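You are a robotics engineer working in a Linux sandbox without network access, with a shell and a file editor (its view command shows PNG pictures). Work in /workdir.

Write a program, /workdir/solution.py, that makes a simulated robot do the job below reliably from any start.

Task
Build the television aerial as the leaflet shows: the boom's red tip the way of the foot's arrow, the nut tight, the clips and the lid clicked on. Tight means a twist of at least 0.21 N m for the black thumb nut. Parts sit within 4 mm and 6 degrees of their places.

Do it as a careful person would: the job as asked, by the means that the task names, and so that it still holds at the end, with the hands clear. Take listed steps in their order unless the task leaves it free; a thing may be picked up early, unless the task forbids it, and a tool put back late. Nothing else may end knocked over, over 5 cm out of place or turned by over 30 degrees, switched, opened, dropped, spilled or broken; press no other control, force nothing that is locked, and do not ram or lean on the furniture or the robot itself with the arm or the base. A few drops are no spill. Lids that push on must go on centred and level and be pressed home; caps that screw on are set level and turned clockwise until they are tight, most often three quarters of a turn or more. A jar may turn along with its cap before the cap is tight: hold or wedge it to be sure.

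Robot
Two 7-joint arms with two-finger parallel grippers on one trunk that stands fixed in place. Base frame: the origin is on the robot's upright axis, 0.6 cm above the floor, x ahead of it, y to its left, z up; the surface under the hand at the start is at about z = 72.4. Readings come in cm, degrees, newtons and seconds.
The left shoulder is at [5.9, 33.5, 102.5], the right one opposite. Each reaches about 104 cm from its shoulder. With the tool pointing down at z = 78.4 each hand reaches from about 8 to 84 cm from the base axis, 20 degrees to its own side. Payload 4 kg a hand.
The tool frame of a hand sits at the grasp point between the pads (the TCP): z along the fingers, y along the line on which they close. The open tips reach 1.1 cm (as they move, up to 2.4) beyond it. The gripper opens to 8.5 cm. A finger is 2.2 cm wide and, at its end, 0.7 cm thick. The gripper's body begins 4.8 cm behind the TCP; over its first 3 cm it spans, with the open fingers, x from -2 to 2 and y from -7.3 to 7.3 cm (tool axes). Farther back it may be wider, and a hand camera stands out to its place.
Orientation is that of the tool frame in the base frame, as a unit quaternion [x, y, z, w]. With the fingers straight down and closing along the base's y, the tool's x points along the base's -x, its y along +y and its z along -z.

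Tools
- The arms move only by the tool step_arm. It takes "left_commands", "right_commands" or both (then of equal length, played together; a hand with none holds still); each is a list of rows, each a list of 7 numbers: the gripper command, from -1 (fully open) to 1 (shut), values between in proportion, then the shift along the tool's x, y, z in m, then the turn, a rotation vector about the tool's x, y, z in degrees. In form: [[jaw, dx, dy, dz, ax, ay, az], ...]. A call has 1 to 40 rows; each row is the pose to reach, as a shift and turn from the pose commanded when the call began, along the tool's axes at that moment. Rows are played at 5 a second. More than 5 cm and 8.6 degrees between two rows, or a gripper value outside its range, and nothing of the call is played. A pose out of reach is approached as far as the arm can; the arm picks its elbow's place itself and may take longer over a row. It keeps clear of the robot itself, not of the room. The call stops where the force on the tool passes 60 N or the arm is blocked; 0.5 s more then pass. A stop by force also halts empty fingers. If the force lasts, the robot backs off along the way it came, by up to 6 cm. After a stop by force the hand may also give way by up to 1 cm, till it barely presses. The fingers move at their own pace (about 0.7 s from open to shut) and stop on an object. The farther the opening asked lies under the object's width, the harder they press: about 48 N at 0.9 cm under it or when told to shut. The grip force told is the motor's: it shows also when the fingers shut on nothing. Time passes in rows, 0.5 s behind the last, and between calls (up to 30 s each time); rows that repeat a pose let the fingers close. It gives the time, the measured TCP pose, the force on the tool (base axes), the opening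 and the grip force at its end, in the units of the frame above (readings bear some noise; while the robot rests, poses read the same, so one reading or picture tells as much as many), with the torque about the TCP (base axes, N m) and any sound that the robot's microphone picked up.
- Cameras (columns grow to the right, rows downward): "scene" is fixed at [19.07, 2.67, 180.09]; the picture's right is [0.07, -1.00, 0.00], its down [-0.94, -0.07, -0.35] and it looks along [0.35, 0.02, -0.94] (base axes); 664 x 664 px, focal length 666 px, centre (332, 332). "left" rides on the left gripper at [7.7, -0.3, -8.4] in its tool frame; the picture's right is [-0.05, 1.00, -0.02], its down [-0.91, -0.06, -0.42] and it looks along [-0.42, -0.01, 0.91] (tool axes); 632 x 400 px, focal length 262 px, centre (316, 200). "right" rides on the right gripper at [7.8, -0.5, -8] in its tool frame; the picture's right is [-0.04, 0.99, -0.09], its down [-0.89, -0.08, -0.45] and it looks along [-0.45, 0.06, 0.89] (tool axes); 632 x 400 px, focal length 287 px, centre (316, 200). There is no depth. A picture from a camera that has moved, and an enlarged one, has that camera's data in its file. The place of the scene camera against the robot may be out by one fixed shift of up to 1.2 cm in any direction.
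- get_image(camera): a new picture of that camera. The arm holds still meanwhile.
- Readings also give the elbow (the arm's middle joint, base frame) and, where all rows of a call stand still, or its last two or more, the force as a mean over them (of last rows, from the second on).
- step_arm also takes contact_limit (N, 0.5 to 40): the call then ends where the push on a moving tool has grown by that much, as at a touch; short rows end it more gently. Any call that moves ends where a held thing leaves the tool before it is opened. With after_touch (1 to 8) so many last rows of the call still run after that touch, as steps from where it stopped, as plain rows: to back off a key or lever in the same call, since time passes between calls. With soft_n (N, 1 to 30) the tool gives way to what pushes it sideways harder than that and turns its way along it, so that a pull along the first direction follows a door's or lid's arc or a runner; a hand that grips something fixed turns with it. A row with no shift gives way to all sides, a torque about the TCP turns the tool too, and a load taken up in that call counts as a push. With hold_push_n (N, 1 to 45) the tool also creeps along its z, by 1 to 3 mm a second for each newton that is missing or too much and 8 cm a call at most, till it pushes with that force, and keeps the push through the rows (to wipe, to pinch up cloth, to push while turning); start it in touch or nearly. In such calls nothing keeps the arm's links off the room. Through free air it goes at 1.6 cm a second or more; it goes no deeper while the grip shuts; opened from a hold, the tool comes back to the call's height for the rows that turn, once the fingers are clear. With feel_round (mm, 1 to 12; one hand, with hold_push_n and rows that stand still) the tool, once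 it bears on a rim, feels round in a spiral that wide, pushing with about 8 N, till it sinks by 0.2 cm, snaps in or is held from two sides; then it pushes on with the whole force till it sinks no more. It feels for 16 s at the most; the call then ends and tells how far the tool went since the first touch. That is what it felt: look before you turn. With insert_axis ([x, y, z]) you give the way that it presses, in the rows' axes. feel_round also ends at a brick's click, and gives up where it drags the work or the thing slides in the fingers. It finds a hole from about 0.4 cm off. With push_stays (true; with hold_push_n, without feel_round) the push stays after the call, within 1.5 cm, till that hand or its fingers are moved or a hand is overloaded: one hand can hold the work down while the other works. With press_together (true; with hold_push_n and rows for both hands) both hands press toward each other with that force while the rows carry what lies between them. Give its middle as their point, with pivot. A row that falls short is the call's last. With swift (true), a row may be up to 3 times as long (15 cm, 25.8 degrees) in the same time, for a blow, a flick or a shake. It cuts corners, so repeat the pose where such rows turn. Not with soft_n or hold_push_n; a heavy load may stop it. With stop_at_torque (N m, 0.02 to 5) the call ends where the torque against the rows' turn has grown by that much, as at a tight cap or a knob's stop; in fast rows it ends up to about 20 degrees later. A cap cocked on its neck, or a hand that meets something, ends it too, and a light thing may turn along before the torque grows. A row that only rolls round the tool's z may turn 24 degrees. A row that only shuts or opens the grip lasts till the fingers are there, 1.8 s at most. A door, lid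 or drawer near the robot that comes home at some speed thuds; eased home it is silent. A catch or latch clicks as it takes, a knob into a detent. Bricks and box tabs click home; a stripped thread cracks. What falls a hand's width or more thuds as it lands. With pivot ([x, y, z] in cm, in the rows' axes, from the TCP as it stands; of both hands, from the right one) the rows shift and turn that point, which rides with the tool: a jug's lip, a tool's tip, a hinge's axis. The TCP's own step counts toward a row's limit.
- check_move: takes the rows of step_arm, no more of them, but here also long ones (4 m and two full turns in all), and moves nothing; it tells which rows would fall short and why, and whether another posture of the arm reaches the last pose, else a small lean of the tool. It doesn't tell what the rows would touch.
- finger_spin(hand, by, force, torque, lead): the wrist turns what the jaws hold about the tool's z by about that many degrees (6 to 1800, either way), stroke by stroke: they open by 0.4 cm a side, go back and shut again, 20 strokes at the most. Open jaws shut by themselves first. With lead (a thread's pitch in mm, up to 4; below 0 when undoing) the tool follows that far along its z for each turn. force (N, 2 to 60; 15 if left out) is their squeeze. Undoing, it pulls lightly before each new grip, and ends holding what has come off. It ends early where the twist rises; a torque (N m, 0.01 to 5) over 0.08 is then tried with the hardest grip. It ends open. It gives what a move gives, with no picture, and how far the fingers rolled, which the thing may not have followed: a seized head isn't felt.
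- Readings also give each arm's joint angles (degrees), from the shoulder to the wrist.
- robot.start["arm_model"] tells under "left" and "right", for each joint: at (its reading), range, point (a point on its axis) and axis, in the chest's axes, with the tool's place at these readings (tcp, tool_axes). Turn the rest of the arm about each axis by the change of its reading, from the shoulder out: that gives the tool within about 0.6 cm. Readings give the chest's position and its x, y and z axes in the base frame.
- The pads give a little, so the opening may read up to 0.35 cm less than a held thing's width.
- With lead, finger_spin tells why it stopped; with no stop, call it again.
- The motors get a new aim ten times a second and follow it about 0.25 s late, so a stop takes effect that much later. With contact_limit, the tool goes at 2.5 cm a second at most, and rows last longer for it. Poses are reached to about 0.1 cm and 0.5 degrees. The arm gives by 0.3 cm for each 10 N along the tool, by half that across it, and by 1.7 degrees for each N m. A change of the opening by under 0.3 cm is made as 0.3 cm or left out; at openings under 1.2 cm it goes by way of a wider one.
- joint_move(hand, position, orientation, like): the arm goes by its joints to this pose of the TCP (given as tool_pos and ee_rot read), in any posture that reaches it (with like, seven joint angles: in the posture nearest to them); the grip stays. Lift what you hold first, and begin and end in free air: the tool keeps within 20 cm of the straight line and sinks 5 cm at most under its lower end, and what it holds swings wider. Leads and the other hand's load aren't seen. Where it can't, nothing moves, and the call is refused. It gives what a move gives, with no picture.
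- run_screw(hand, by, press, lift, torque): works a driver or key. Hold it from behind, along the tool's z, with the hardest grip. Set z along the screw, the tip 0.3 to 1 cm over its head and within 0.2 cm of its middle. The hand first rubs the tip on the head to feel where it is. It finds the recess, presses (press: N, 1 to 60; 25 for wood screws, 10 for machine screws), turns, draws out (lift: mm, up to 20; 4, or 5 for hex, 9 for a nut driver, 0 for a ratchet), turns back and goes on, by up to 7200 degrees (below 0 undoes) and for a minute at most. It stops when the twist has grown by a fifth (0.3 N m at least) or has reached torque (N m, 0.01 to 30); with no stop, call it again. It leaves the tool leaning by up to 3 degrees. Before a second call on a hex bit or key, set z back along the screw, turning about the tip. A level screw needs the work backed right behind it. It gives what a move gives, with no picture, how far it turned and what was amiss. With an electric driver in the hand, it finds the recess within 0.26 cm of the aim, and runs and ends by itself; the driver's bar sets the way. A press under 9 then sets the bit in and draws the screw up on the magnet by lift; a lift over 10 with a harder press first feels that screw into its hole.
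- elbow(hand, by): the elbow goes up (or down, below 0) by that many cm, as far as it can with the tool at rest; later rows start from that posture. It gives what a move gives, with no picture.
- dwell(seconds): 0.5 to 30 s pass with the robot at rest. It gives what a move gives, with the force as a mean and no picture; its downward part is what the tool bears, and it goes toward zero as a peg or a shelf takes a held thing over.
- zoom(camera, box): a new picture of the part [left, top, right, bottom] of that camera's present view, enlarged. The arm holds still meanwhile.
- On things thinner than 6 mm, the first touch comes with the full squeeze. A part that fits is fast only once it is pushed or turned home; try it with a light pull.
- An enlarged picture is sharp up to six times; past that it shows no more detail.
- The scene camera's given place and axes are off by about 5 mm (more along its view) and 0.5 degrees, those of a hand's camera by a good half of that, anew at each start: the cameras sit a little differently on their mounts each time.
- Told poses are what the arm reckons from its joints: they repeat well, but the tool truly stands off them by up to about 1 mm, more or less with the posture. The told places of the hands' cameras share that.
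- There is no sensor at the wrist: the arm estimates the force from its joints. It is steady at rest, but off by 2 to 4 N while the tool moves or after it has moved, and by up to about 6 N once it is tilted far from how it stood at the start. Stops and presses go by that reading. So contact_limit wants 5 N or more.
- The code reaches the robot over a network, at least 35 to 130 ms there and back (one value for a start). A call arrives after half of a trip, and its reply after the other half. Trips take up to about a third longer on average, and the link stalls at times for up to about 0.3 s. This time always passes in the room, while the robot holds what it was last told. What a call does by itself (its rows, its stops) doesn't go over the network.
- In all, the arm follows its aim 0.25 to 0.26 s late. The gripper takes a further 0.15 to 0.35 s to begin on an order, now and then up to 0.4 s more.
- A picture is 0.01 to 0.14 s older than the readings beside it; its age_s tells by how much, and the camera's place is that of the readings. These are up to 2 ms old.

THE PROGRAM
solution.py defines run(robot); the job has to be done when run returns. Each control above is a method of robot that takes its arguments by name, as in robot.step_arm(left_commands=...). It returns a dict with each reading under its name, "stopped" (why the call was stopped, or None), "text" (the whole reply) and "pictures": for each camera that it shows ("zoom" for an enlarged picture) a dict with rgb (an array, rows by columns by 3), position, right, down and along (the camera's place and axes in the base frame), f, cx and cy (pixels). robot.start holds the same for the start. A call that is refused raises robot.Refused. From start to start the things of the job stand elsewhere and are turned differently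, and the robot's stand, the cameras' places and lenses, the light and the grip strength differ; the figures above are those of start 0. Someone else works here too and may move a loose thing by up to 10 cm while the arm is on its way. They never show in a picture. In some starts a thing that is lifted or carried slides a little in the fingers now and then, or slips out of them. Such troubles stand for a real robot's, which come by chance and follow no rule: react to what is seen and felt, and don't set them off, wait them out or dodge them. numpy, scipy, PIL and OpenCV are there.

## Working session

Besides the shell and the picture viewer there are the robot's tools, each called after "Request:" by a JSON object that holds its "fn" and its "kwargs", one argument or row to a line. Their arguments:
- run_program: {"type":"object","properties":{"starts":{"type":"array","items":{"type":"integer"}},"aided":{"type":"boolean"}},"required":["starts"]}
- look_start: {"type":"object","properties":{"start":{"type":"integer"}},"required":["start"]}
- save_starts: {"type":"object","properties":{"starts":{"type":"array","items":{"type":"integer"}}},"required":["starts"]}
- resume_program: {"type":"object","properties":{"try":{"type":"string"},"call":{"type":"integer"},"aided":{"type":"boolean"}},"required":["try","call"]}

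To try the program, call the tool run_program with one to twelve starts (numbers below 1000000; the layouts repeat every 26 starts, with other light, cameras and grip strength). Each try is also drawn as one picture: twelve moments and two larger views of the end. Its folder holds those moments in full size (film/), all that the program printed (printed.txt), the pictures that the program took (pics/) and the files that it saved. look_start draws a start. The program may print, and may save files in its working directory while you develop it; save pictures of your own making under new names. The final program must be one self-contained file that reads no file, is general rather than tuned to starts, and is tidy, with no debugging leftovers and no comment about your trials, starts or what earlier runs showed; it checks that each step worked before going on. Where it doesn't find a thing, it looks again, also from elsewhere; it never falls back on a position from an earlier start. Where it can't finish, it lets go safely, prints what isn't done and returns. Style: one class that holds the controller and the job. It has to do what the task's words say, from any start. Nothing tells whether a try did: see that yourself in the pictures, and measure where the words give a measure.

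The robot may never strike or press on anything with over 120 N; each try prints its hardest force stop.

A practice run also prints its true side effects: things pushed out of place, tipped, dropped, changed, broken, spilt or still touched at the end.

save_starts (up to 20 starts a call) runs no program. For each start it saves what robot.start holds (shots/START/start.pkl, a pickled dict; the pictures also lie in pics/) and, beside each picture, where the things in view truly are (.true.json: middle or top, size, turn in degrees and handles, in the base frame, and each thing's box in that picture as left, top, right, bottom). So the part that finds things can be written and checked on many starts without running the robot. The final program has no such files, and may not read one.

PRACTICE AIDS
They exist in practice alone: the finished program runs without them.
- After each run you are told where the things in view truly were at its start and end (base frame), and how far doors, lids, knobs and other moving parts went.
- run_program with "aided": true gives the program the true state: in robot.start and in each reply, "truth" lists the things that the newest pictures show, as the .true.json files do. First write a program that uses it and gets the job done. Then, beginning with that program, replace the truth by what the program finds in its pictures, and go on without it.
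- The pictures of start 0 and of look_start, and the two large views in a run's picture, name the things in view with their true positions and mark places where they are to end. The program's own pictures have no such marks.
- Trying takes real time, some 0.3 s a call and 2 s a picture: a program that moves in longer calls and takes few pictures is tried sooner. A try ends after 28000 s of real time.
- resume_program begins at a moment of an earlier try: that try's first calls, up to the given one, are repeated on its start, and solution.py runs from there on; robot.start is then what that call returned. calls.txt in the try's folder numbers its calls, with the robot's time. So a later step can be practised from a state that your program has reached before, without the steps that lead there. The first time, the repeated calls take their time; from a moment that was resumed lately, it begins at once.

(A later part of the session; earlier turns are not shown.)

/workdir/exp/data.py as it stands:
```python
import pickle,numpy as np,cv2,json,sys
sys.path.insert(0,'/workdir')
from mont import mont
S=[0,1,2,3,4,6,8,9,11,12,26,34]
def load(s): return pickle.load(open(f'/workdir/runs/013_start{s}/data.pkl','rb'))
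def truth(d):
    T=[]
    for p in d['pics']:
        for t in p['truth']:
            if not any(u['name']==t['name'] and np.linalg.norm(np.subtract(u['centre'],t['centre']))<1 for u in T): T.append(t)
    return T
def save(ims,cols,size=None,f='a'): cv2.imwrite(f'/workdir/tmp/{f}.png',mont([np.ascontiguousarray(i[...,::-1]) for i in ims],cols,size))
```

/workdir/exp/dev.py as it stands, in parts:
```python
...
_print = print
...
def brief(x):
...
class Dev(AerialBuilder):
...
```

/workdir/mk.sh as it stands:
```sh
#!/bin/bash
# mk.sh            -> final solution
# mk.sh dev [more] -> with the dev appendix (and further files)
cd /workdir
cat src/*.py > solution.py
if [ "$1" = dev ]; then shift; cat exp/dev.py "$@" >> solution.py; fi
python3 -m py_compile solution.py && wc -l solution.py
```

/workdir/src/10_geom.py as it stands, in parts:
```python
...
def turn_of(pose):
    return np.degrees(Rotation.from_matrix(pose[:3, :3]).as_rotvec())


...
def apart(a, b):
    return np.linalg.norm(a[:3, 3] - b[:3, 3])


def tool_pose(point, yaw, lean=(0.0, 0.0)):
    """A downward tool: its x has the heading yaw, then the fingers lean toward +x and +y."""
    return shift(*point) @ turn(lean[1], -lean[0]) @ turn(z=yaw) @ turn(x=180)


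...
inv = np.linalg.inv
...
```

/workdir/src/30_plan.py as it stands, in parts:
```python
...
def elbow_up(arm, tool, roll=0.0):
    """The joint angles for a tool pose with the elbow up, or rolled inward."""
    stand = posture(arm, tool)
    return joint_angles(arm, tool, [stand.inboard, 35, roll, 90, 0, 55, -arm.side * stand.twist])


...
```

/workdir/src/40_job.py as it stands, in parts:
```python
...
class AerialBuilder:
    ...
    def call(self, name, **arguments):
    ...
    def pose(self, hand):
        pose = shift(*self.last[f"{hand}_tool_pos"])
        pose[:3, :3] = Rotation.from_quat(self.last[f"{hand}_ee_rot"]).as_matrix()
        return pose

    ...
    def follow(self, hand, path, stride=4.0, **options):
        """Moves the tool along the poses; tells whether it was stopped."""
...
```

```bash
cd /workdir && grep -n "CHECKP" runs/016_start0/log.txt | awk '{print $2,$3,$5}' | tr '\n' ';'; echo; cat runs/016_start0/printed.txt | head -20; ./lg.sh 016_start0 205 330 200
```

```text
0 0.0 0;42 44.1 1;103 71.6 2;146 187.9 3;164 212.8 4;200 473.2 5;219 502.0 6;250 554.1 7;270 587.5 8;288 614.2 err;326 669.9 9;368 742.0 10;387 774.4 11;417 823.9 12;447 873.2 13;478 923.5 14;480 930.6 err;531 1014.5 end;
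[288] the aerial has been moved; trying again
[480] the right hand was held up on its way; trying again
end: stage 14 calls 531 t 1014.5 cpu 81
 205 482.3 . r 2 T(55.99 -18.64 83.66 y-15 l-2,-0) F [-1.1,0.6,0.7] Tz 0.03 w 5.59 g 0.0 J [21,42,9,86,-7,55,-25] tw-31 E [33,-24,134] 
 206 483.9 . r 5 T(55.94 -18.58 80.07 y-15 l-1,-1) F [0.9,-0.1,0.6] Tz 0.1 w 5.59 g 0.0 J [21,45,8,89,-7,48,-25] tw-32 E [34,-23,132] 
 207 486.3 . r 9 {contact_limit: 6.0} T(55.93 -18.68 77.25 y-14 l-0,-1) F [-0.6,-0.9,1.2] Tz 0.18 w 5.59 g 0.0 J [21,47,8,90,-8,44,-24] tw-32 E [35,-22,131] 
 208 488.4 . r 2 T(55.92 -18.65 77.27 y-14 l-0,-1) F [-0.4,-0.9,1.3] Tz 0.16 w 4.07 g 47.1 J [21,47,8,90,-8,44,-24] tw-32 E [35,-22,131] 
 208 488.4 < take right
 209 490.2 . r 6 T(55.94 -18.61 81.32 y-14 l-0,-1) F [0.9,-1.1,-1.5] Tz 0.01 w 4.07 g 47.3 J [21,43,8,89,-7,49,-25] tw-32 E [33,-23,133] 
 209 490.2 < fetch right
 209 490.2 > seat right [dipole boom [-12.80 0 0.45] 1.10]
 210 493.1 . r 11 T(35.02 -9.92 85.30 y-0 l0,0) F [1.2,-0.6,1.9] Tz 0.17 w 4.07 g 47.7 J [42,24,4,117,-3,39,-36] tw-39 E [19,-22,141] 
 210 493.1 > look_at_seat right [dipole boom [-12.80 0 0.45] 1.10]
 212 493.1 refit_held dipoleP(34.92 -9.92 81.28 y89.1 t0.1) sc 0.87 n399 mv [-0.08 -0.01 -0.03] 0.4 sc 0.87 n399 mv [-0.09 -0.01 -0.04] 0.4 ERR [ 0.02 -0.02 0.06] yaw 89.1/-91.0 tilt 0.1/1 z [81.1,84.
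 212 493.1 refit_aerial sc 0.86 n469 mv [ 0.05 -0.03 -0.01] 0.1 [ERR [ 0.09 -0.01 0.06] yaw 89.7/-53.0 tilt 0.3/0 z [79.5,81.3]]
 212 493.1 refit boomP(35.13 3.06 78.05 y89.7 t0.1) True sc 0.90 n209 mv [ 0.03 -0. 0.01] 0.1 ERR [ 0.13 -0.03 -0. ] yaw 89.7/90.0 tilt 0.1/0 z [78.0,79.9]
 213 494.4 . r 1 T(35.16 -9.96 84.22 y-0 l0,0) F [0.4,-0.2,0.6] Tz 0.23 w 4.07 g 46.9 J [41,26,4,118,-3,37,-35] tw-39 E [20,-21,140] 
 214 497.4 . r 13 {contact_limit: 7.0} T(35.12 -9.99 82.58 y0 l-0,-0) F [0.5,-0.8,-1.7] Tz 0.1 w 4.07 g 47.2 J [41,28,4,118,-3,34,-35] tw-39 E [21,-20,140] STOP stopped in row 12 (right hand): the for
 214 497.4 < feel 0.43
 214 497.4 > let_go right 0.70
 215 498.6 . r 2 T(35.21 -9.87 82.72 y1 l0,-0) F [0.0,-1.0,0.8] Tz 0.04 w 4.76 g 0.0 J [41,28,4,118,-3,34,-35] tw-39 E [21,-20,140] 
 216 500.4 . r 6 T(35.17 -9.88 89.16 y1 l0,-0) F [0.7,0.0,-2.2] Tz -0.09 w 4.76 g 0.0 J [42,20,4,114,-2,46,-36] tw-38 E [17,-24,142] 
 216 500.4 > check_seated right dipoleP(35.01 -10.03 78.56 y90.0 t0.4) [dipole boom [-12.80 0 0.45] 1.10]
 217 502.0 . r 2 T(35.15 -9.89 89.17 y1 l0,-0) F [0.0,0.3,-1.7] Tz -0.09 w 8.51 g 0.0 J [42,20,4,114,-2,46,-36] tw-39 E [17,-24,142] 
 217 502.0 > look_at_seat right [dipole boom [-12.80 0 0.45] 1.10]
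 219 502.0 refit_aerial sc 0.75 n591 mv [ 0.05 -0.03 -0. ] 0.1 [ERR [ 0.11 -0.03 0.06] yaw 89.9/-52.0 tilt 0.3/0 z [79.5,81.3]]
 219 502.0 refit boomP(35.16 3.03 78.06 y89.8 t0.1) True sc 0.87 n214 mv [ 0.01 -0. 0.01] 0.0 ERR [ 0.16 -0.06 0.01] yaw 89.8/90.0 tilt 0.1/0 z [78.0,79.9]
 219 502.0 refit dipoleP(35.16 -10.01 78.62 y90.1 t0.9) True sc 0.78 n492 mv [ 0.04 -0.04 0.14] 1.0 ERR [0.15 0.01 0.1 ] yaw 90.1/-90.0 tilt 0.9/0 z [78.5,81.9]
 219 502.0 > install [reflector boom [-18.50 0 0.45] 1.10]
 219 502.0 > fetch reflector P(35.10 -15.76 78.48 y89.8 t0.1)
 219 502.0 > take reflectorP(64.30 49.47 74.10 y-92.4 t90.2) f
 220 506.8 . r 11 T(61.96 -29.10 103.96 y-0 l0,-0) F [-0.6,0.0,-0.4] Tz 0.05 w 8.51 g 0.0 J [8,36,10,57,-6,87,-1] tw-5 E [31,-30,136] 
 221 509.2 . l 9 T(59.73 47.17 82.50 y-2 l-0,0) F [1.1,0.2,-0.3] Tz 0.24 w 4.0 g 0.1 J [-22,47,-13,80,12,55,8] tw-16 E [34,45,131] 
 222 511.0 . l 2 T(59.75 47.26 82.48 y-2 l-0,0) F [1.2,0.2,-0.2] Tz 0.17 w 8.51 g 0.1 J [-22,47,-13,80,12,55,8] tw-16 E [34,45,131] 
 222 511.0 > inspect left reflectorP(64.30 49.47 74.10 y-92.4 t90.2)
 224 511.0 refit reflectorP(64.19 49.45 73.90 y-92.4 t87.8) True sc 0.81 n208 mv [-0.11 -0.03 -0.2 ] 2.4 ERR [ 0.02 -0.07 -0.04] yaw -92.4/-92.0 tilt 87.8/90 z [73.2,74.8]
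 224 511.0 > close_on left reflectorP(64.19 49.45 73.90 y-92.4 t87.8) 8053 2.27
 225 513.3 . l 2 T(59.75 47.26 82.48 y-2 l-0,0) F [1.3,0.2,-0.2] Tz 0.18 w 2.32 g 0.1 J [-22,47,-13,80,12,55,8] tw-16 E [34,45,131] 
 226 514.9 . l 5 T(59.68 47.38 78.86 y-3 l-1,-3) F [1.7,0.3,1.2] Tz 0.11 w 2.32 g 0.1 J [-24,51,-14,79,11,53,11] tw-20 E [36,47,129] 
 227 517.3 . l 9 {contact_limit: 6.0} T(59.68 47.34 75.95 y-3 l-1,-2) F [2.0,-1.7,2.0] Tz 0.24 w 2.28 g 0.0 J [-23,53,-13,81,12,48,10] tw-19 E [37,47,128] 
 228 518.9 . l 2 T(59.66 47.34 75.94 y-3 l-1,-2) F [1.9,-1.7,2.0] Tz 0.24 w 0.76 g 47.2 J [-23,53,-13,81,12,48,10] tw-19 E [37,47,128] 
 228 518.9 < take left
 229 520.7 . l 6 T(59.69 47.29 79.98 y-3 l-1,-2) F [1.5,0.1,0.7] Tz -0.04 w 0.76 g 47.3 J [-24,49,-14,80,11,53,10] tw-19 E [35,46,130] 
 229 520.7 > hand_over left P(35.10 -15.76 78.48 y89.8 t0.1)
 230 525.3 . l 19 T(47.51 -0.34 83.55 y0 l0,-45) F [1.3,0.3,-0.6] Tz -0.02 w 0.76 g 48.0 J [-16,56,-49,109,-20,16,5] tw-51 E [39,43,127] 
 231 527.8 . r 9 T(51.92 -7.60 88.22 y0 l-0,45) F [1.7,-2.5,0.8] Tz 0.13 w 8.51 g 0.1 J [-6,41,-15,102,-51,47,34] tw39 E [33,-36,134] 
 233 527.8 refit reflectorP(51.95 0.26 80.39 y-88.9 t46.4) True sc 0.80 n225 mv [-0.07 0.22 -0.16] 2.1 ERR [-0.05 0.16 -0.17] yaw -88.9/91.0 tilt 46.4/47 z [79.9,83.4]
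 233 527.8 > close_on right reflectorP(51.95 0.26 80.39 y-88.9 t46.4) 24 3.21
 234 529.8 . r 2 T(51.93 -7.60 88.24 y0 l-0,45) F [1.5,-2.5,0.8] Tz 0.12 w 3.24 g 0.0 J [-6,41,-15,102,-51,47,34] tw39 E [33,-36,134] 
 235 531.4 . r 5 T(51.93 -4.73 85.27 y2 l0,47) F [2.0,-2.4,2.1] Tz 0.23 w 3.24 g 0.1 J [-6,46,-19,103,-56,41,40] tw47 E [36,-36,132] 
 236 533.8 . r 9 {contact_limit: 6.0} T(51.95 -2.80 83.23 y1 l-0,46) F [1.3,-2.1,1.9] Tz 0.28 w 3.24 g 0.1 J [-3,49,-20,102,-57,38,41] tw48 E [37,-35,131] 
 237 535.2 . r 2 T(51.94 -2.78 83.26 y1 l-0,46) F [1.4,-1.5,1.2] Tz 0.11 w 1.63 g 48.0 J [-3,49,-20,102,-57,38,41] tw48 E [37,-35,131] 
 238 536.6 . l 2 T(47.53 -0.35 83.61 y0 l0,-45) F [1.4,-0.1,0.2] Tz -0.1 w 2.65 g 0.0 J [-16,55,-49,109,-20,16,5] tw-50 E [39,43,127] 
 239 538.4 . l 6 T(47.58 4.25 88.17 y0 l0,-45) F [1.8,-0.5,-0.2] Tz -0.23 w 2.65 g 0.1 J [-24,49,-51,110,-20,25,5] tw-44 E [34,46,130] 
 240 541.5 . l 12 T(40.03 42.04 103.12 y0 l-0,-0) F [2.0,-1.4,1.3] Tz -0.03 w 2.65 g 0.1 J [-44,10,-34,100,6,72,9] tw-14 E [10,38,144] 
 240 541.5 < hand_over right
 240 541.5 < fetch right cpu 2.0
 240 541.5 > seat right [reflector boom [-18.50 0 0.45] 1.10]
 241 544.5 . r 11 T(35.10 -15.78 85.54 y-0 l-0,0) F [-0.2,-0.2,1.1] Tz 0.1 w 1.63 g 48.1 J [39,21,11,123,-7,37,-24] tw-31 E [18,-24,142] 
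 241 544.5 > look_at_seat right [reflector boom [-18.50 0 0.45] 1.10]
 243 544.5 refit_held reflectorP(35.06 -15.80 81.49 y-90.4 t0.4) sc 0.78 n161 mv [-0.04 -0.02 0.13] 0.5 sc 0.77 n152 mv [-0.02 -0.02 0.09] 3.2 ERR [-0.05 -0.01 -0.19] yaw -90.4/89.0 tilt 0.4/0 z [81.6
 243 544.5 refit_aerial sc 0.87 n462 mv [-0.02 -0.03 -0.01] 0.1 [ERR [ 0.09 -0.06 0.08] yaw 89.9/-52.0 tilt 0.4/0 z [79.5,81.3]]
 243 544.5 refit boomP(35.11 3.03 78.08 y89.9 t0.3) True sc 0.82 n100 mv [-0.03 0.02 -0. ] 0.1 ERR [ 0.11 -0.07 0.03] yaw 89.9/90.0 tilt 0.3/0 z [78.0,79.9]
 244 545.7 . r 1 T(35.12 -15.75 84.22 y0 l0,0) F [-1.0,-1.2,0.8] Tz 0.13 w 1.63 g 47.7 J [39,23,11,124,-7,34,-23] tw-31 E [19,-23,141] 
 245 549.2 . r 13 {contact_limit: 7.0} T(35.12 -15.73 82.45 y0 l-0,-0) F [-1.0,0.6,-0.1] Tz 0.07 w 1.63 g 48.0 J [38,25,10,125,-8,31,-22] tw-31 E [21,-22,140] STOP stopped in row 13 (right hand): the 
 245 549.2 < feel 0.30
 245 549.2 > let_go right 0.70
 246 550.5 . r 2 T(35.12 -15.73 82.44 y0 l-0,-0) F [0.2,-1.3,1.0] Tz 0.08 w 2.32 g 0.0 J [38,25,10,125,-8,31,-22] tw-31 E [21,-22,140] 
 247 552.3 . r 6 T(35.17 -15.71 88.92 y0 l0,0) F [-1.1,-0.6,-1.5] Tz 0.0 w 2.32 g 0.1 J [40,17,12,120,-5,44,-25] tw-31 E [16,-26,143] 
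 247 552.3 > check_seated right reflectorP(35.08 -15.76 78.40 y-89.9 t0.3) [reflector boom [-18.50 0 0.45] 1.10]
 248 554.1 . r 2 T(35.15 -15.71 88.95 y0 l-0,-0) F [-1.2,-0.7,-1.5] Tz 0.0 w 8.51 g 0.0 J [40,17,12,120,-5,44,-25] tw-31 E [16,-26,143] 
 248 554.1 > look_at_seat right [reflector boom [-18.50 0 0.45] 1.10]
 250 554.1 refit_aerial sc 0.76 n692 mv [ 0.16 0.04 -0.02] 0.3 [ERR [ 0.16 -0.03 0.07] yaw 90.1/-52.0 tilt 0.4/0 z [79.5,81.3]]
 250 554.1 refit boomP(35.19 3.06 78.06 y90.2 t0.3) True sc 0.82 n99 mv [ 0.01 -0. -0.01] 0.0 ERR [ 0.09 -0.04 0.01] yaw 90.2/90.0 tilt 0.3/0 z [78.0,79.9]
 250 554.1 refit reflectorP(35.16 -15.75 78.36 y89.9 t0.7) True sc 0.81 n221 mv [-0.09 -0.02 -0.06] 0.7 ERR [-0.03 -0.06 -0.12] yaw 89.9/90.0 tilt 0.7/0 z [78.5,81.6]
 250 554.1 > install [balun dipole [0 0 1.93] 1.40]
 250 554.1 > fetch balun P(35.26 -9.98 80.57 y90.4 t0.8)
 250 554.1 > take balunP(56.16 34.35 73.27 y21.9 t0.6) f
 251 558.0 . r 10 T(61.99 -29.04 103.94 y-0 l-0,0) F [-0.1,-0.6,0.1] Tz -0.08 w 8.51 g 0.1 J [11,36,15,57,-9,88,2] tw-5 E [31,-29,136] 
 252 561.0 . l 11 T(56.26 34.28 82.85 y-68 l-0,0) F [1.6,-0.4,1.4] Tz 0.12 w 2.65 g 0.1 J [-24,47,-40,91,35,56,42] tw-69 E [34,46,131] 
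 253 562.8 . l 2 T(56.24 34.29 82.95 y-68 l-0,0) F [1.9,-0.5,1.2] Tz 0.11 w 8.51 g 0.1 J [-24,47,-40,91,35,56,42] tw-69 E [33,46,131] 
 253 562.8 > inspect left balunP(56.16 34.35 73.27 y21.9 t0.6)
 255 562.8 refit balunP(56.09 34.35 73.27 y21.9 t0.5) True sc 0.90 n356 mv [-0.07 0.01 -0.01] 0.6 ERR [-0.01 -0.04 0.06] yaw 21.9/-158.0 tilt 0.5/0 z [73.2,74.8]
 255 562.8 refit blueP(61.77 37.89 73.25 y92.9 t0.8) True sc 0.71 n135 mv [-0.07 -0.03 0.03] 0.1 ERR [ 0.05 -0.02 0.06] yaw 92.9/-87.0 tilt 0.8/0 z [73.2,76.2]
 255 562.8 > close_on left balunP(56.09 34.35 73.27 y21.9 t0.5) 54 2.82
 256 565.1 . l 2 T(56.24 34.29 82.95 y-68 l-0,0) F [1.9,-0.6,1.2] Tz 0.13 w 2.81 g 0.0 J [-24,47,-40,91,35,56,42] tw-69 E [33,46,131] 
 257 566.7 . l 5 T(56.14 34.39 79.14 y-68 l-0,-0) F [0.6,0.4,2.1] Tz 0.3 w 2.81 g 0.0 J [-24,50,-37,92,37,51,40] tw-70 E [35,46,130] 
 258 569.2 . l 9 {contact_limit: 6.0} T(56.04 34.34 76.43 y-68 l-0,-1) F [1.0,-0.6,1.0] Tz 0.19 w 2.81 g 0.2 J [-23,52,-36,94,38,47,39] tw-70 E [36,46,129] 
 259 570.9 . l 2 T(56.06 34.33 76.47 y-68 l-0,-1) F [1.0,-0.5,0.9] Tz 0.2 w 1.31 g 48.0 J [-23,52,-36,94,38,47,39] tw-70 E [36,46,129] 
 259 570.9 < take left
 260 572.6 . l 6 T(56.13 34.36 80.50 y-68 l-0,-0) F [1.7,-0.6,-0.5] Tz -0.07 w 1.31 g 47.8 J [-24,49,-38,92,35,52,41] tw-70 E [34,47,131] 
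 260 572.6 < fetch left cpu 1.0
 260 572.6 > seat left [balun dipole [0 0 1.93] 1.40]
 261 577.4 . l 20 T(35.27 -9.99 86.97 y0 l0,-1) F [1.5,-0.6,1.7] Tz 0.16 w 1.31 g 47.4 J [44,40,-20,87,15,56,-68] tw56 E [26,15,135] 
 261 577.4 > look_at_seat left [balun dipole [0 0 1.93] 1.40]
 263 577.4 refit_held balunP(35.38 -10.04 83.75 y90.6 t1.7) sc 0.88 n244 mv [ 0.11 0. -0.01] 1.2 sc 0.87 n246 mv [0.13 0. 0.01] 1.8 ERR [ 0.05 -0.03 0.05] yaw 90.6/-90.0 tilt 1.7/0 z [83.7,85.3]
 263 577.4 refit_aerial sc 0.82 n922 mv [-0.05 -0.02 0.03] 0.1 [ERR [ 0.1 -0.06 0.08] yaw 90.2/-52.0 tilt 0.3/0 z [79.5,81.3]]
 263 577.4 refit dipoleP(35.23 -10.02 78.62 y90.4 t1.0) True sc 0.78 n296 mv [ 0.01 0.01 -0.02] 0.2 ERR [ 0.11 -0.1 0.09] yaw 90.4/-89.0 tilt 1.0/0 z [78.5,81.9]
 264 578.9 . l 1 T(35.17 -9.89 85.81 y0 l-0,-1) F [1.5,0.7,1.8] Tz 0.22 w 1.31 g 47.2 J [43,41,-20,87,15,55,-68] tw56 E [26,15,135] 
 265 582.5 . l 15 {contact_limit: 7.0} T(35.17 -10.00 83.96 y0 l-0,-1) F [0.4,1.0,2.4] Tz 0.31 w 1.31 g 47.5 J [44,42,-19,88,16,52,-68] tw55 E [27,14,134] STOP stopped in row 15 (left hand): the force
 265 582.5 < feel 0.52
 265 582.5 > let_go left 0.70
 266 584.0 . l 2 T(35.17 -10.01 83.96 y0 l-0,-1) F [0.9,0.8,1.7] Tz 0.24 w 2.0 g 0.0 J [44,42,-19,88,16,52,-68] tw55 E [27,14,134] 
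 267 585.8 . l 6 T(35.22 -9.94 90.53 y0 l-0,-1) F [1.6,-0.8,1.3] Tz 0.0 w 2.0 g 0.0 J [43,37,-21,84,13,61,-66] tw55 E [25,16,136] 
 267 585.8 > check_seated left balunP(35.24 -10.04 80.74 y90.1 t1.0) [balun dipole [0 0 1.93] 1.40]
 268 587.5 . l 2 T(35.22 -9.94 90.50 y0 l-0,-1) F [1.6,-0.9,1.3] Tz 0.0 w 8.51 g 0.2 J [43,37,-21,84,13,61,-66] tw55 E [25,16,136] 
 268 587.5 > look_at_seat left [balun dipole [0 0 1.93] 1.40]
 270 587.5 refit_aerial sc 0.82 n1225 mv [-0.04 -0.01 0.01] 0.1 [ERR [ 0.07 -0.06 0.07] yaw 90.2/-52.0 tilt 0.3/0 z [79.5,81.3]]
 270 587.5 refit dipoleP(35.20 -10.03 78.65 y90.5 t1.0) True sc 0.80 n514 mv [0. 0. 0.03] 0.2 ERR [ 0.08 -0.01 0.13] yaw 90.5/-89.0 tilt 1.0/0 z [78.5,81.9]
 270 587.5 refit balunP(35.18 -10.06 80.76 y89.9 t0.4) True sc 0.80 n312 mv [ 0.01 -0.06 0.15] 1.3 ERR [-0.02 -0.07 0.15] yaw 89.9/-90.0 tilt 0.4/0 z [80.6,82.2]
 270 587.5 > install [lid dipole [0 0 2.80] 0.60]
 270 587.5 > fetch lid P(35.17 -10.00 81.50 y90.5 t1.0)
 270 587.5 > take lidP(56.42 20.99 73.11 y81.7 t1.1) f
 271 591.4 . l 11 T(56.45 21.01 81.97 y-8 l-1,1) F [1.8,-0.6,2.2] Tz 0.05 w 8.51 g 0.1 J [1,45,-20,87,18,52,-20] tw6 E [36,33,132] 
 271 591.4 > inspect left lidP(56.42 20.99 73.11 y81.7 t1.1)
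 273 591.4 refit lidP(56.58 20.87 73.31 y81.9 t0.3) True sc 0.88 n144 mv [ 0.16 -0.12 0.2 ] 1.4 ERR [ 0.07 -0.03 0.1 ] yaw 81.9/-98.0 tilt 0.3/0 z [73.2,74.6]
 273 591.4 > close_on left lidP(56.58 20.87 73.31 y81.9 t0.3) 18 6.13
 274 593.1 . l 2 T(56.46 20.97 82.01 y-8 l-1,1) F [1.8,-0.8,2.1] Tz 0.09 w 6.12 g 0.0 J [2,45,-20,87,18,52,-20] tw7 E [36,33,133] 
 275 594.6 . l 5 T(56.55 20.78 78.65 y-8 l0,-0) F [1.3,-0.1,0.5] Tz 0.29 w 6.12 g 0.1 J [2,47,-19,90,20,46,-21] tw5 E [37,33,131] 
 276 597.0 . l 9 {contact_limit: 6.0} T(56.56 20.95 75.93 y-8 l0,-0) F [2.1,-0.7,1.3] Tz 0.19 w 6.12 g 0.1 J [2,50,-18,91,20,42,-21] tw5 E [38,32,130] 
 277 599.1 . l 2 T(56.55 20.96 75.94 y-8 l0,-0) F [1.7,-0.3,0.7] Tz 0.27 w 4.67 g 47.5 J [2,50,-18,91,20,42,-22] tw6 E [38,32,130] 
 277 599.1 < take left
 278 601.0 . l 6 T(56.56 20.97 79.97 y-8 l0,-0) F [1.7,-1.2,0.3] Tz -0.1 w 4.67 g 47.3 J [2,46,-19,90,19,47,-20] tw6 E [36,33,132] 
 278 601.0 < fetch left
 278 601.0 > seat left [lid dipole [0 0 2.80] 0.60]
 279 605.1 . l 16 T(35.02 -9.90 86.48 y0 l1,-1) F [1.2,-0.9,1.5] Tz 0.19 w 4.67 g 47.4 J [45,39,-18,88,14,54,-67] tw57 E [25,15,135] 
 279 605.1 > look_at_seat left [lid dipole [0 0 2.80] 0.60]
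 281 605.1 refit_held lidP(35.03 -9.96 83.88 y90.1 t0.8) sc 0.83 n140 mv [-0.04 -0.02 0.02] 0.4 sc 0.83 n140 mv [-0.05 -0.02 0.02] 0.4 ERR [ 0.03 -0.05 0.06] yaw 90.1/-90.0 tilt 0.8/1 z [83.7,85.2]
 281 605.1 refit_aerial sc 0.83 n870 mv [ 0. -0.02 0.04] 0.0 [ERR [-0.02 -0.09 0.19] yaw 89.9/-90.0 tilt 0.4/0 z [80.6,82.2]]
 281 605.1 refit dipoleP(35.20 -10.05 78.66 y90.3 t1.0) True sc 0.78 n242 mv [-0.01 0.01 -0.03] 0.1 ERR [ 0.08 -0.03 0.14] yaw 90.3/-89.0 tilt 1.0/0 z [78.5,81.9]
 282 606.7 . l 1 T(35.09 -10.00 85.33 y1 l1,-1) F [1.4,-0.5,0.9] Tz 0.2 w 4.67 g 47.4 J [46,40,-17,88,15,52,-68] tw58 E [25,14,135] 
 283 609.5 . l 11 {contact_limit: 7.0} T(35.19 -9.97 84.30 y0 l1,-1) F [1.0,-1.2,2.1] Tz 0.14 w 4.67 g 47.5 J [46,41,-17,89,15,51,-68] tw57 E [26,14,134] STOP stopped in row 11 (left hand): the force 
 283 609.5 < feel 0.54
 283 609.5 > let_go left 0.70
 284 610.9 . l 2 T(35.19 -9.97 84.30 y0 l1,-1) F [1.2,-1.3,1.0] Tz 0.13 w 5.36 g 0.1 J [46,41,-17,89,15,51,-68] tw57 E [26,14,134] 
 285 612.7 . l 6 T(35.07 -9.87 90.81 y0 l1,-1) F [1.3,0.9,1.7] Tz -0.06 w 5.36 g 0.1 J [45,36,-18,84,12,60,-66] tw57 E [24,16,137] 
 285 612.7 > check_seated left lidP(35.21 -10.03 81.70 y90.1 t0.9) [lid dipole [0 0 2.80] 0.60]
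 286 614.2 . l 2 T(35.06 -9.87 90.79 y0 l1,-1) F [1.3,0.8,1.7] Tz -0.07 w 8.51 g 0.0 J [45,36,-18,84,12,60,-66] tw57 E [24,16,137] 
 286 614.2 > look_at_seat left [lid dipole [0 0 2.80] 0.60]
 288 614.2 refit_aerial sc 0.56 n1521 mv [ 0.01 0.02 -0.02] 0.0 [ERR [-0.02 -0.09 0.19] yaw 89.9/-90.0 tilt 0.4/0 z [80.6,82.2]]
 288 614.2 RAISE the aerial has been moved
 288 614.2 PRINT the aerial has been moved; trying again
 288 614.2 > free_hands
 289 616.4 . l 5 T(35.04 -9.82 95.80 y0 l1,-1) F [0.3,-0.1,1.8] Tz -0.08 w 8.51 g 0.1 J [45,33,-19,80,11,68,-65] tw57 E [22,17,138] 
 289 616.4 > install [lid dipole [0 0 2.80] 0.60]
 289 616.4 > fetch lid P(35.16 -10.01 81.51 y90.3 t1.0)
 289 616.4 > take lidP(35.21 -10.03 81.70 y90.1 t0.9) f
 290 620.2 . l 14 T(40.03 42.03 103.05 y0 l-0,0) F [2.6,-1.3,1.3] Tz 0.03 w 8.51 g 0.1 J [-13,7,2,102,0,71,15] tw-14 E [11,35,144] 
 291 623.0 . r 11 T(35.09 -9.97 90.72 y0 l0,-1) F [2.0,-2.0,0.9] Tz 0.02 w 8.51 g 0.1 J [46,19,9,112,-2,49,-36] tw-40 E [16,-24,142] 
 291 623.0 > inspect right lidP(35.21 -10.03 81.70 y90.1 t0.9)
 293 623.0 refit lidP(35.25 -9.96 81.68 y90.7 t1.1) True sc 0.90 n144 mv [ 0.04 0.07 -0.02] 0.8 ERR [ 0.14 -0.05 0.16] yaw 90.7/-90.0 tilt 1.1/0 z [81.6,82.9]
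 293 623.0 > close_on right lidP(35.25 -9.96 81.68 y90.7 t1.1) 18 6.13
 294 624.7 . r 2 T(35.13 -9.97 90.77 y-0 l1,-1) F [1.6,-0.9,0.6] Tz -0.02 w 6.12 g 0.0 J [46,18,9,113,-2,49,-36] tw-41 E [16,-24,142] 
 295 626.3 . r 5 T(35.17 -9.87 87.02 y1 l1,-0) F [1.7,-0.7,-0.7] Tz 0.06 w 6.12 g 0.0 J [45,22,8,116,-3,42,-35] tw-40 E [18,-22,141] 
 296 628.7 . r 9 {contact_limit: 6.0} T(35.19 -9.97 84.25 y1 l1,-0) F [0.0,-0.9,1.8] Tz 0.07 w 6.12 g 0.1 J [44,26,7,118,-4,36,-34] tw-40 E [19,-21,140] 
 297 630.8 . r 2 T(35.18 -9.98 84.26 y1 l1,-0) F [0.0,-0.8,1.6] Tz 0.06 w 4.67 g 47.0 J [44,26,7,118,-4,36,-34] tw-40 E [19,-21,140] 
 297 630.8 < take right
 298 632.6 . r 6 T(35.17 -9.93 88.31 y1 l1,-0) F [0.3,-1.2,-0.9] Tz 0.05 w 4.67 g 47.1 J [45,21,8,115,-2,44,-35] tw-39 E [17,-23,142] 
 298 632.6 < fetch right
 298 632.6 > seat right [lid dipole [0 0 2.80] 0.60]
 299 633.4 . r 1 T(35.09 -9.99 86.36 y0 l1,-1) F [0.2,-1.2,1.8] Tz 0.16 w 4.67 g 47.4 J [45,23,8,116,-3,41,-36] tw-41 E [18,-22,141] 
 299 633.4 > look_at_seat right [lid dipole [0 0 2.80] 0.60]
 301 633.4 refit_held lidP(35.13 -10.06 83.77 y89.9 t1.0) sc 0.85 n140 mv [-0.01 -0.02 -0. ] 0.7 sc 0.85 n140 mv [-0.02 -0.02 -0.01] 0.8 ERR [ 0.13 -0.05 0.06] yaw 89.9/-90.0 tilt 1.0/1 z [83.7,85.1]
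 301 633.4 refit_aerial sc 0.81 n809 mv [ 0.07 0.03 -0.02] 0.1 [ERR [ 0.06 -0.06 0.17] yaw 90.0/-90.0 tilt 0.5/0 z [80.6,82.2]]
 301 633.4 refit dipoleP(35.27 -10.01 78.62 y90.4 t1.1) True sc 0.78 n233 mv [ 0. 0. -0.02] 0.2 ERR [0.15 0. 0.09] yaw 90.4/-89.0 tilt 1.1/0 z [78.5,81.9]
 302 634.9 . r 1 T(35.18 -10.01 85.34 y1 l2,-1) F [-0.5,-0.1,-0.3] Tz 0.08 w 4.67 g 47.5 J [46,24,8,118,-2,38,-36] tw-42 E [18,-21,141] 
 303 637.4 . r 11 {contact_limit: 7.0} T(35.16 -9.93 84.27 y1 l2,-0) F [-1.0,-1.0,2.4] Tz 0.09 w 4.67 g 46.4 J [45,25,7,119,-3,35,-35] tw-41 E [19,-21,141] STOP stopped in row 9 (right hand): the forc
 303 637.4 < feel 0.57
 303 637.4 > let_go right 0.70
 304 638.5 . r 2 T(35.16 -9.93 84.27 y1 l2,-0) F [-0.8,-0.5,1.5] Tz 0.07 w 5.36 g 0.1 J [45,25,7,119,-3,35,-35] tw-41 E [19,-21,141] 
 305 640.3 . r 6 T(35.01 -9.89 90.73 y1 l2,-0) F [0.2,-0.4,0.0] Tz -0.01 w 5.36 g 0.1 J [46,18,8,114,-2,47,-37] tw-41 E [15,-24,142] 
 305 640.3 > check_seated right lidP(35.25 -9.97 81.68 y90.4 t1.1) [lid dipole [0 0 2.80] 0.60]
 306 641.9 . r 2 T(35.00 -9.89 90.73 y1 l2,-0) F [0.2,-0.3,-0.1] Tz -0.02 w 8.51 g 0.1 J [46,18,8,114,-2,47,-37] tw-41 E [15,-24,142] 
 306 641.9 > look_at_seat right [lid dipole [0 0 2.80] 0.60]
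 308 641.9 refit_aerial sc 0.59 n1487 mv [0.01 0.02 0.01] 0.1 [ERR [ 0.07 -0.03 0.18] yaw 90.0/-90.0 tilt 0.5/0 z [80.6,82.2]]
 308 641.9 refit dipoleP(35.24 -10.00 78.64 y90.5 t1.2) True sc 0.67 n199 mv [-0.05 -0.01 0.01] 0.1 ERR [0.11 0.02 0.12] yaw 90.5/-89.0 tilt 1.2/0 z [78.5,81.9]
 308 641.9 refit lidP(35.26 -9.96 81.61 y90.6 t0.8) True sc 0.89 n140 mv [0.07 0. 0.13] 0.4 ERR [0.05 0.04 0.1 ] yaw 90.6/-90.0 tilt 0.8/0 z [81.6,82.9]
 308 641.9 > press lidP(35.26 -9.96 81.61 y90.6 t0.8)
 308 641.9 > step_back right -12.79
 308 641.9 > step_back left 11.00
 308 641.9 > touch left T(35.14 14.22 82.07 y0 l0,0)
 309 644.8 . l 2 T(40.03 41.98 103.07 y0 l-0,0) F [2.5,-1.5,1.1] Tz -0.02 w 0.0 g 36.9 J [-13,7,2,102,0,71,15] tw-14 E [11,35,144] 
 310 647.4 . l 10 T(35.08 14.23 84.55 y0 l-0,0) F [1.1,1.0,1.6] Tz 0.09 w 0.0 g 37.3 J [25,24,-10,121,7,36,-40] tw34 E [21,26,141] 
 311 648.2 . l 1 T(35.26 14.19 83.05 y0 l0,0) F [1.5,0.4,2.2] Tz 0.13 w 0.0 g 37.0 J [26,26,-9,122,8,32,-41] tw34 E [22,26,141] 
 312 650.9 . l 10 {contact_limit: 6.0} T(34.99 14.22 81.91 y0 l0,0) F [1.0,1.4,2.6] Tz 0.16 w 0.0 g 37.9 J [27,27,-8,123,8,30,-42] tw35 E [23,25,140] STOP stopped in row 10 (left hand): the force on t
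 312 650.9 < feel 0.37
 312 650.9 < touch 2.20
 312 650.9 > bear_on left 2.20 14.00
 313 652.5 . l 5 T(35.02 14.21 81.90 y0 l0,0) F [-0.3,2.6,12.0] Tz 0.15 w 0.0 g 37.9 J [27,27,-8,123,8,30,-42] tw35 E [23,25,140] 
 314 653.3 . l 1 T(35.02 14.21 81.90 y0 l0,0) F [-0.7,2.9,14.4] Tz 0.15 w 0.0 g 37.8 J [27,27,-8,123,8,30,-41] tw35 E [23,25,140] 
 314 653.3 > touch right T(35.22 -9.96 85.39 y0 l0,0)
 315 655.3 . r 2 T(34.96 -9.89 90.77 y1 l2,-0) F [1.8,0.0,-1.3] Tz 0.05 w 0.0 g 38.0 J [46,18,8,114,-1,47,-37] tw-41 E [15,-24,142] 
 316 656.1 . r 1 T(35.21 -9.97 87.80 y0 l0,0) F [1.0,0.2,0.5] Tz -0.05 w 0.0 g 38.3 J [44,22,7,115,-4,43,-34] tw-39 E [18,-23,142] 
 317 656.9 . r 1 T(35.17 -9.98 86.42 y0 l-0,0) F [1.6,0.0,1.6] Tz 0.09 w 0.0 g 38.7 J [42,23,6,116,-5,41,-33] tw-37 E [19,-22,141] 
 318 659.5 . r 10 {contact_limit: 6.0} T(35.23 -9.91 85.34 y0 l0,0) F [0.6,-0.6,0.6] Tz 0.13 w 0.0 g 38.1 J [43,24,7,117,-4,39,-34] tw-39 E [19,-21,141] STOP stopped in row 10 (right hand): the force 
 318 659.5 < feel 0.45
 318 659.5 < touch 1.60
 318 659.5 > bear_on right 1.60 46.00 2
 319 661.1 . r 5 T(35.25 -9.90 85.30 y0 l0,0) F [-0.7,-2.1,9.1] Tz 0.12 w 0.0 g 38.2 J [43,24,7,117,-4,38,-34] tw-39 E [19,-21,141] 
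 320 662.7 . r 5 T(35.29 -9.87 85.27 y0 l0,0) F [-2.6,-3.5,18.5] Tz 0.17 w 0.0 g 38.0 J [43,24,7,117,-4,38,-34] tw-39 E [19,-21,141] 
 321 664.3 . r 5 T(35.34 -9.86 85.17 y0 l0,0) F [-4.1,-3.4,23.6] Tz 0.21 w 0.0 g 37.9 J [43,25,6,117,-4,38,-33] tw-38 E [19,-21,141] [heard: snap]
 322 666.1 . r 6 T(35.25 -9.95 91.64 y0 l0,0) F [1.4,-1.4,-1.2] Tz -0.06 w 0.0 g 38.7 J [44,18,7,112,-3,50,-35] tw-39 E [16,-25,143] 
 323 667.9 . l 6 T(34.99 14.20 88.43 y0 l0,0) F [1.6,0.6,-0.2] Tz -0.09 w 0.0 g 37.4 J [25,19,-10,119,5,43,-39] tw34 E [18,28,142] 
 323 667.9 < press [right True]
 323 667.9 > check_seated right lidP(35.26 -9.96 81.61 y90.6 t0.8) [lid dipole [0 0 2.80] 0.60]
 324 669.9 . r 2 T(35.26 -9.96 91.60 y0 l0,0) F [1.0,-1.3,-0.6] Tz -0.07 w 8.51 g 0.1 J [44,18,7,112,-3,50,-35] tw-39 E [16,-25,143] 
 324 669.9 > look_at_seat right [lid dipole [0 0 2.80] 0.60]
 326 669.9 refit_aerial sc 0.59 n1490 mv [ 0.12 0.08 -0.03] 0.2 [ERR [0.09 0.04 0.15] yaw 90.2/-90.0 tilt 0.5/0 z [80.6,82.2]]
 326 669.9 refit dipoleP(35.35 -9.92 78.63 y90.6 t1.2) True sc 0.66 n204 mv [-0.01 -0. 0.01] 0.1 ERR [ 0.01 -0.01 0.1 ] yaw 90.6/-89.0 tilt 1.2/0 z [78.5,81.9]
 326 669.9 refit lidP(35.36 -9.90 81.52 y90.9 t0.9) True sc 0.89 n144 mv [ 0.07 -0. 0.05] 0.5 ERR [0.05 0.01 0.11] yaw 90.9/-89.0 tilt 0.9/0 z [81.4,82.8]
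 326 669.9 > install [blue boom [-7.60 0 0.45] 1.10]
 326 669.9 > fetch blue P(35.32 -4.59 78.51 y90.4 t0.2)
 326 669.9 > take blueP(69.12 -33.89 73.37 y15.9 t89.6) f
 327 674.9 . l 10 T(40.03 42.02 103.02 y0 l0,-0) F [1.7,0.2,0.8] Tz -0.01 w 0.0 g 37.4 J [-11,7,5,102,-1,71,16] tw-14 E [11,35,144] 
 328 678.0 . r 12 T(69.82 -27.87 82.29 y-74 l-1,4) F [0.5,0.2,1.4] Tz 0.17 w 8.51 g 0.0 J [12,58,23,56,-25,71,-64] tw-76 E [41,-26,124] 
 328 678.0 > inspect right blueP(69.12 -33.89 73.37 y15.9 t89.6)
 330 678.0 refit blueP(69.03 -33.91 73.55 y15.5 t88.8) True sc 0.78 n212 mv [-0.09 -0.03 0.18] 1.1 ERR [-0.01 -0.01 0.18] yaw 15.5/-100.0 tilt 88.8/88 z [71.9,74.9]
 330 678.0 refit orangeP(58.69 -32.41 73.12 y-82.0 t89.3) True sc 0.76 n140 mv [-0.03 0.14 0.02] 1.2 ERR [-0.1 -0.01 -0.06] yaw -82.0/-82.0 tilt 89.3/90 z [72.4,74.0]
 330 678.0 > close_on right blueP(69.03 -33.91 73.55 y15.5 t88.8) 16457 2.27
```

```bash
cd /workdir && sed -n 286,296p src/40_job.py; cat exp/lib.py; grep "joint" runs/016_start0/log.txt | cut -c1-330; cat start0/pics/000_scene.true.json 2>/dev/null | head -5
```

```text
            raise RuntimeError("the aerial has been moved")
        for thing in built:
            thing.pose = found.pose @ inv(frame) @ thing.pose

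    # ------------------------------------------------------------ taking and putting down

    def room_for(self, thing, pose, grip, opening):
        """How clear of everything the hand stays on its way in to a grip on the thing at the pose."""
        lowest = carry(pose, thing.model.points)[:, 2].min()
        sunk = np.clip(self.board.pose[2, 3] - BOARD_THICKNESS - lowest, 0, MAT_THICKNESS)
        dent = np.clip(self.board.pose[2, 3] - lowest, 0, 0.3) * (lowest > self.board.pose[2, 3] - 0.4)
import glob,time
from data import *
for f in sorted(glob.glob('/workdir/src/*.py')): exec(compile(open(f).read(),f,'exec'))
np.set_printoptions(precision=2,suppress=True,linewidth=170)
def cam_of(p):
    T=np.eye(4); T[:3,:3]=Rotation.from_matrix(np.c_[p['right'],p['down'],p['along']]).as_matrix(); T[:3,3]=p['position']; return T
def tool_of(p):
    T=np.eye(4); T[:3,3],T[:3,:3]=p['pose']; return T
def view_of(p,C=np.eye(4),screen=True):
    v=make_view(p,p['hand'],cam_of(p)@C,[body(hand_model(round(p['width'],1),False),tool_of(p))] if screen else []); v.rgb=p['rgb']; return v
def draw(v,items,k=1,crop=None):
    im=cv2.resize(v.rgb if hasattr(v,'rgb') else np.clip(np.exp(v.tone)-25,0,255).astype('u1'),None,fx=k,fy=k,interpolation=cv2.INTER_CUBIC); A=[]
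    for m,T in items:
        P=outline(m,T,v)[0]
        for u in (project(v,P)+.5)*k-.5: cv2.circle(im,(int(u[0]*16),int(u[1]*16)),16,(255,0,255),-1,cv2.LINE_AA,4); A.append(u)
    if crop and A:
        c=(np.min(A,0)+np.max(A,0))/2; x=int(np.clip(c[0]-crop[0]/2,0,max(0,im.shape[1]-crop[0]))); y=int(np.clip(c[1]-crop[1]/2,0,max(0,im.shape[0]-crop[1]))); im=im[y:y+crop[1],x:x+crop[0]]
    return im
def calib(d,h):
    ps=[p for p in d['pics'] if p['tag']=='fingers' and p['hand']==h]
    pairs=[(pad_model(p['width']),view_of(p,screen=False)) for p in ps]
    T=tool_of(ps[1]); r=fit(pairs,T,.3,.3,pivot=carry(inv(T),pairs[0][1].eye))
    cam=pairs[1][1].camera
    return inv(cam)@T@inv(r.pose)@cam,r,pairs
   1    7.6   . joint l 0 {'position': [36, 36, 103], 'orientation': [1, 0, 0, 0], 'like': [0, 10, 0, 115, 0, 55, 0]} T(36.00 35.99 103.02 y0 l-0,-0) F [1.9, 0.6, 0.7] Tz 0.01 w 8.51 g 0.0 J [-12, 1, -7, 109, 0, 70, 6] tw-5 E [7, 34, 145]  
   2   16.1   . joint r 0 {'position': [36, -31, 103], 'orientation': [1, 0, 0, 0], 'like': [15, 10, 20, 115, -5, 55, 0]} T(36.02 -31.02 103.00 y-0 l-0,0) F [0.5, 0.0, 0.2] Tz 0.08 w 8.51 g 0.0 J [-4, 1, -7, 109, 0, 70, -4] tw-4 E [7, -34, 145]  
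```

```bash
cd /workdir && cat > exp/x_joint.py <<'EOF'

def run(robot):
    b = Dev(robot)
    def jm(h, T, roll=0):
        like = elbow_up(b.arms[h], T, roll); t = b.last['time']; j0 = np.array(b.last[h+'_joint angles'])
        try:
            r = b.call('joint_move', hand=h, position=T[:3,3].tolist(), orientation=Rotation.from_matrix(T[:3,:3]).as_quat().tolist(), like=like.tolist())
        except RuntimeError as e:
            _print(h, brief(T), e); return
        j = np.array(b.last[h+'_joint angles'])
        _print(h[0], brief(T), 'dt %.1f dj %.0f' % (b.last['time']-t, np.abs(j-j0).max()), 'like', like.round(), 'J-like', (j-like).round(), 'err %.2f %.2f' % (apart(b.pose(h), T), np.linalg.norm(turn_of(inv(T)@b.pose(h)))), r['stopped'] or '')
        return r
    jm('left', tool_pose((40,42,103),0)); r = jm('right', tool_pose((62,-29,104),0)); _print(r['text'][-300:])
    jm('right', tool_pose((60,-25,95),120))
    jm('right', tool_pose((60,-25,95),-120))
    jm('right', tool_pose((60,-22,95),-120))
    jm('right', tool_pose((60,-22,95),-120), 30)
    jm('right', tool_pose((75,-20,90),-60), 15)
    jm('right', tool_pose((35,-10,86),0))
    jm('right', tool_pose((35,-10,80),0))
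    jm('right', tool_pose((52,-8,88),0,(0,45)))
    jm('left', tool_pose((48,4,88),0,(0,-45)))
    jm('left', tool_pose((80,30,92),100,(15,0)))
    jm('left', tool_pose((35,14,86),0))
    t=b.last['time']; b.follow('left', [tool_pose((50,20,92),80)]); _print(b.last['left_joint angles'], b.last['left_elbow'], b.last['time']-t)
    t=b.last['time']; r=b.call('elbow', hand='left', by=20); _print(b.last['left_joint angles'], b.last['left_elbow'], b.last['time']-t, r['text'][-200:])
EOF
./mk.sh dev exp/x_joint.py
```

```text
1639 solution.py
```

Request:
{"fn": "run_program", "kwargs": {
  "starts": [0],
  "aided": true
}}

```text
start 0: the program ran to its end; ended at 73 s after 15 calls; force stops 0; side effects: none; picture: runs/017_start0/film.png
truly, at the start (base frame, cm): aerial foot middle [69.3, 11.4, 77.3], turned 166.0 degrees; aerial boom middle [50.9, 8.5, 74.2], turned 90.0 degrees; green balun board middle [56.1, 34.4, 74.0], turned -158.0 degrees; black thumb nut middle [59.9, -6.9, 74.1], turned 111.0 degrees; long reflector rod middle [64.1, 48.0, 74.0], turned -89.0 degrees; folded dipole loop middle [55.8, -18.6, 74.9], turned -104.0 degrees; grey dipole lid middle [56.5, 20.9, 73.9], turned -98.0 degrees; blue director rod middle [61.7, 37.9, 74.7], turned -87.0 degrees; blue director rod middle [70.5, -33.5, 73.4], turned -100.0 degrees; yellow director rod middle [71.5, -14.3, 74.0], turned -11.0 degrees; yellow director rod middle [52.0, -27.3, 74.7], turned -80.0 degrees; orange director rod middle [34.8, -10.3, 73.2], turned 138.0 degrees; orange director rod middle [59.0, -33.9, 73.2], turned -82.0 degrees; green work board middle [61.7, 8.7, 72.8], turned -90.0 degrees
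truly, at the end (base frame, cm): aerial foot middle [69.3, 11.4, 77.3], turned 166.0 degrees; aerial boom middle [50.9, 8.5, 74.2], turned 90.0 degrees; green balun board middle [56.1, 34.4, 74.0], turned -158.0 degrees; black thumb nut middle [59.9, -6.9, 74.1], turned 111.0 degrees; long reflector rod middle [64.1, 48.0, 74.0], turned -89.0 degrees; folded dipole loop middle [55.8, -18.6, 74.9], turned -104.0 degrees; grey dipole lid middle [56.5, 20.9, 73.9], turned -98.0 degrees; blue director rod middle [61.7, 37.9, 74.7], turned -87.0 degrees; blue director rod middle [70.5, -33.5, 73.4], turned -100.0 degrees; yellow director rod middle [71.5, -14.3, 74.0], turned -11.0 degrees; yellow director rod middle [52.0, -27.3, 74.7], turned -80.0 degrees; orange director rod middle [34.8, -10.3, 73.2], turned 138.0 degrees; orange director rod middle [59.0, -33.9, 73.2], turned -82.0 degrees; green work board middle [61.7, 8.7, 72.8], turned -90.0 degrees; aerial leaflet middle [89.1, 3.6, 85.6], turned -91.0 degrees; red valve middle [58.8, 56.9, 76.4], turned -110.0 degrees
) dt 7.1 dj 128 like [-15.   7.   0. 102.   0.  71.  15.] J-like [-2.  0. -2. -0.  1.  0. -1.] err 0.04 0.34 
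r T(62.00 -29.00 104.00 y0 l0,-0) dt 8.5 dj 154 like [ 4. 36.  0. 57. -0. 87. -4.] J-like [-1.  0. -1. -0.  1.  0. -0.] err 0.06 0.00 
ntact_force: [1.1, -1.3, -0.6]
right_torque: [0.13, 0.04, 0.08]
right_width: 8.51
right_grasp_force: 0.0
right_joint angles: [3.4, 36.2, -1.3, 56.6, 0.8, 87.3, -4.4]
right_elbow: [30.8, -32.1, 136.4]
chest position: [-0.0, 0.01, 102.48]
chest axes: [[1.0, 0.0, 0.0], [0.0, 1.0, 0.0], [0.0, 0.0, 1.0]]
r T(60.00 -25.00 95.00 y120 l0,0) dt 6.6 dj 115 like [  8.  36.   0.  73.  -0.  71. 112.] J-like [-1.  0. -2. -0.  1.  0. -1.] err 0.04 0.26 
r T(60.00 -25.00 95.00 y-120 l-0,0) dt 12.7 dj 238 like [   8.   36.    0.   73.   -0.   71. -128.] J-like [ 2. -0.  3.  0. -2. -0.  1.] err 0.01 0.15 
r T(60.00 -22.00 95.00 y-120 l-0,0) dt 1.0 dj 3 like [  11.   37.    0.   72.   -0.   71. -131.] J-like [ 2. -0.  3.  0. -2. -0.  1.] err 0.04 0.15 
r T(60.00 -22.00 95.00 y-120 l-0,0) dt 2.0 dj 27 like [  27.   39.   30.   73.  -19.   73. -117.] J-like [-0. -0.  0.  0. -0. -0.  0.] err 0.04 0.28 
r T(75.00 -20.00 90.00 y-60 l-0,-0) dt 3.4 dj 54 like [ 13.  67.  15.  19. -14.  95. -68.] J-like [ 0.  0.  2. -0. -1.  0.  0.] err 0.07 0.15 
r T(35.00 -10.00 86.00 y0 l0,-0) dt 5.1 dj 98 like [ 38.  24.   0. 116.   0.  40. -38.] J-like [-1.  0. -1.  0.  1. -0. -1.] err 0.05 0.16 
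r T(35.00 -10.00 80.00 y0 l0,-0) dt 1.4 dj 11 like [ 38.  31.   0. 120.   0.  29. -38.] J-like [-1.  0. -1. -0.  1. -0. -1.] err 0.03 0.16 
r T(52.00 -8.00 88.00 y0 l0,45) dt 4.8 dj 80 like [  4.  40.   0. 103. -61.  54.  41.] J-like [ 0. -0.  0. -0.  0.  0. -0.] err 0.04 0.27 
l T(48.00 4.00 88.00 y0 l0,-45) dt 4.1 dj 67 like [  9.  37.   0. 110. -67.  49.  44.] J-like [-1.  0. -2.  0.  1. -1. -0.] err 0.05 0.26 
l T(80.00 30.00 92.00 y100 l15,0) dt 8.1 dj 146 like [   2.   56.    0.   41.    1.   68. -103.] J-like [ 1. -0.  2.  0. -2. -0.  1.] err 0.04 0.24 
l T(35.00 14.00 86.00 y0 l0,-0) dt 4.3 dj 79 like [ 33.  21.   0. 121.  -0.  38. -33.] J-like [-2.  0. -2.  0.  1. -0. -1.] err 0.05 0.16 
[31.0, 28.2, 21.9, 95.6, -12.0, 58.6, -85.3] [23.51, 23.2, 139.39] 3.200000000000003
[31.0, 28.2, 21.9, 95.6, -11.9, 58.6, -85.3] [23.5, 23.19, 139.49] 0.9000000000000057 .0
right_joint angles: [4.0, 39.8, 0.4, 102.5, -60.6, 54.3, 41.1]
right_elbow: [32.9, -31.7, 134.8]
chest position: [-0.0, 0.01, 102.48]
chest axes: [[1.0, 0.0, 0.0], [0.0, 1.0, 0.0], [0.0, 0.0, 1.0]]
```

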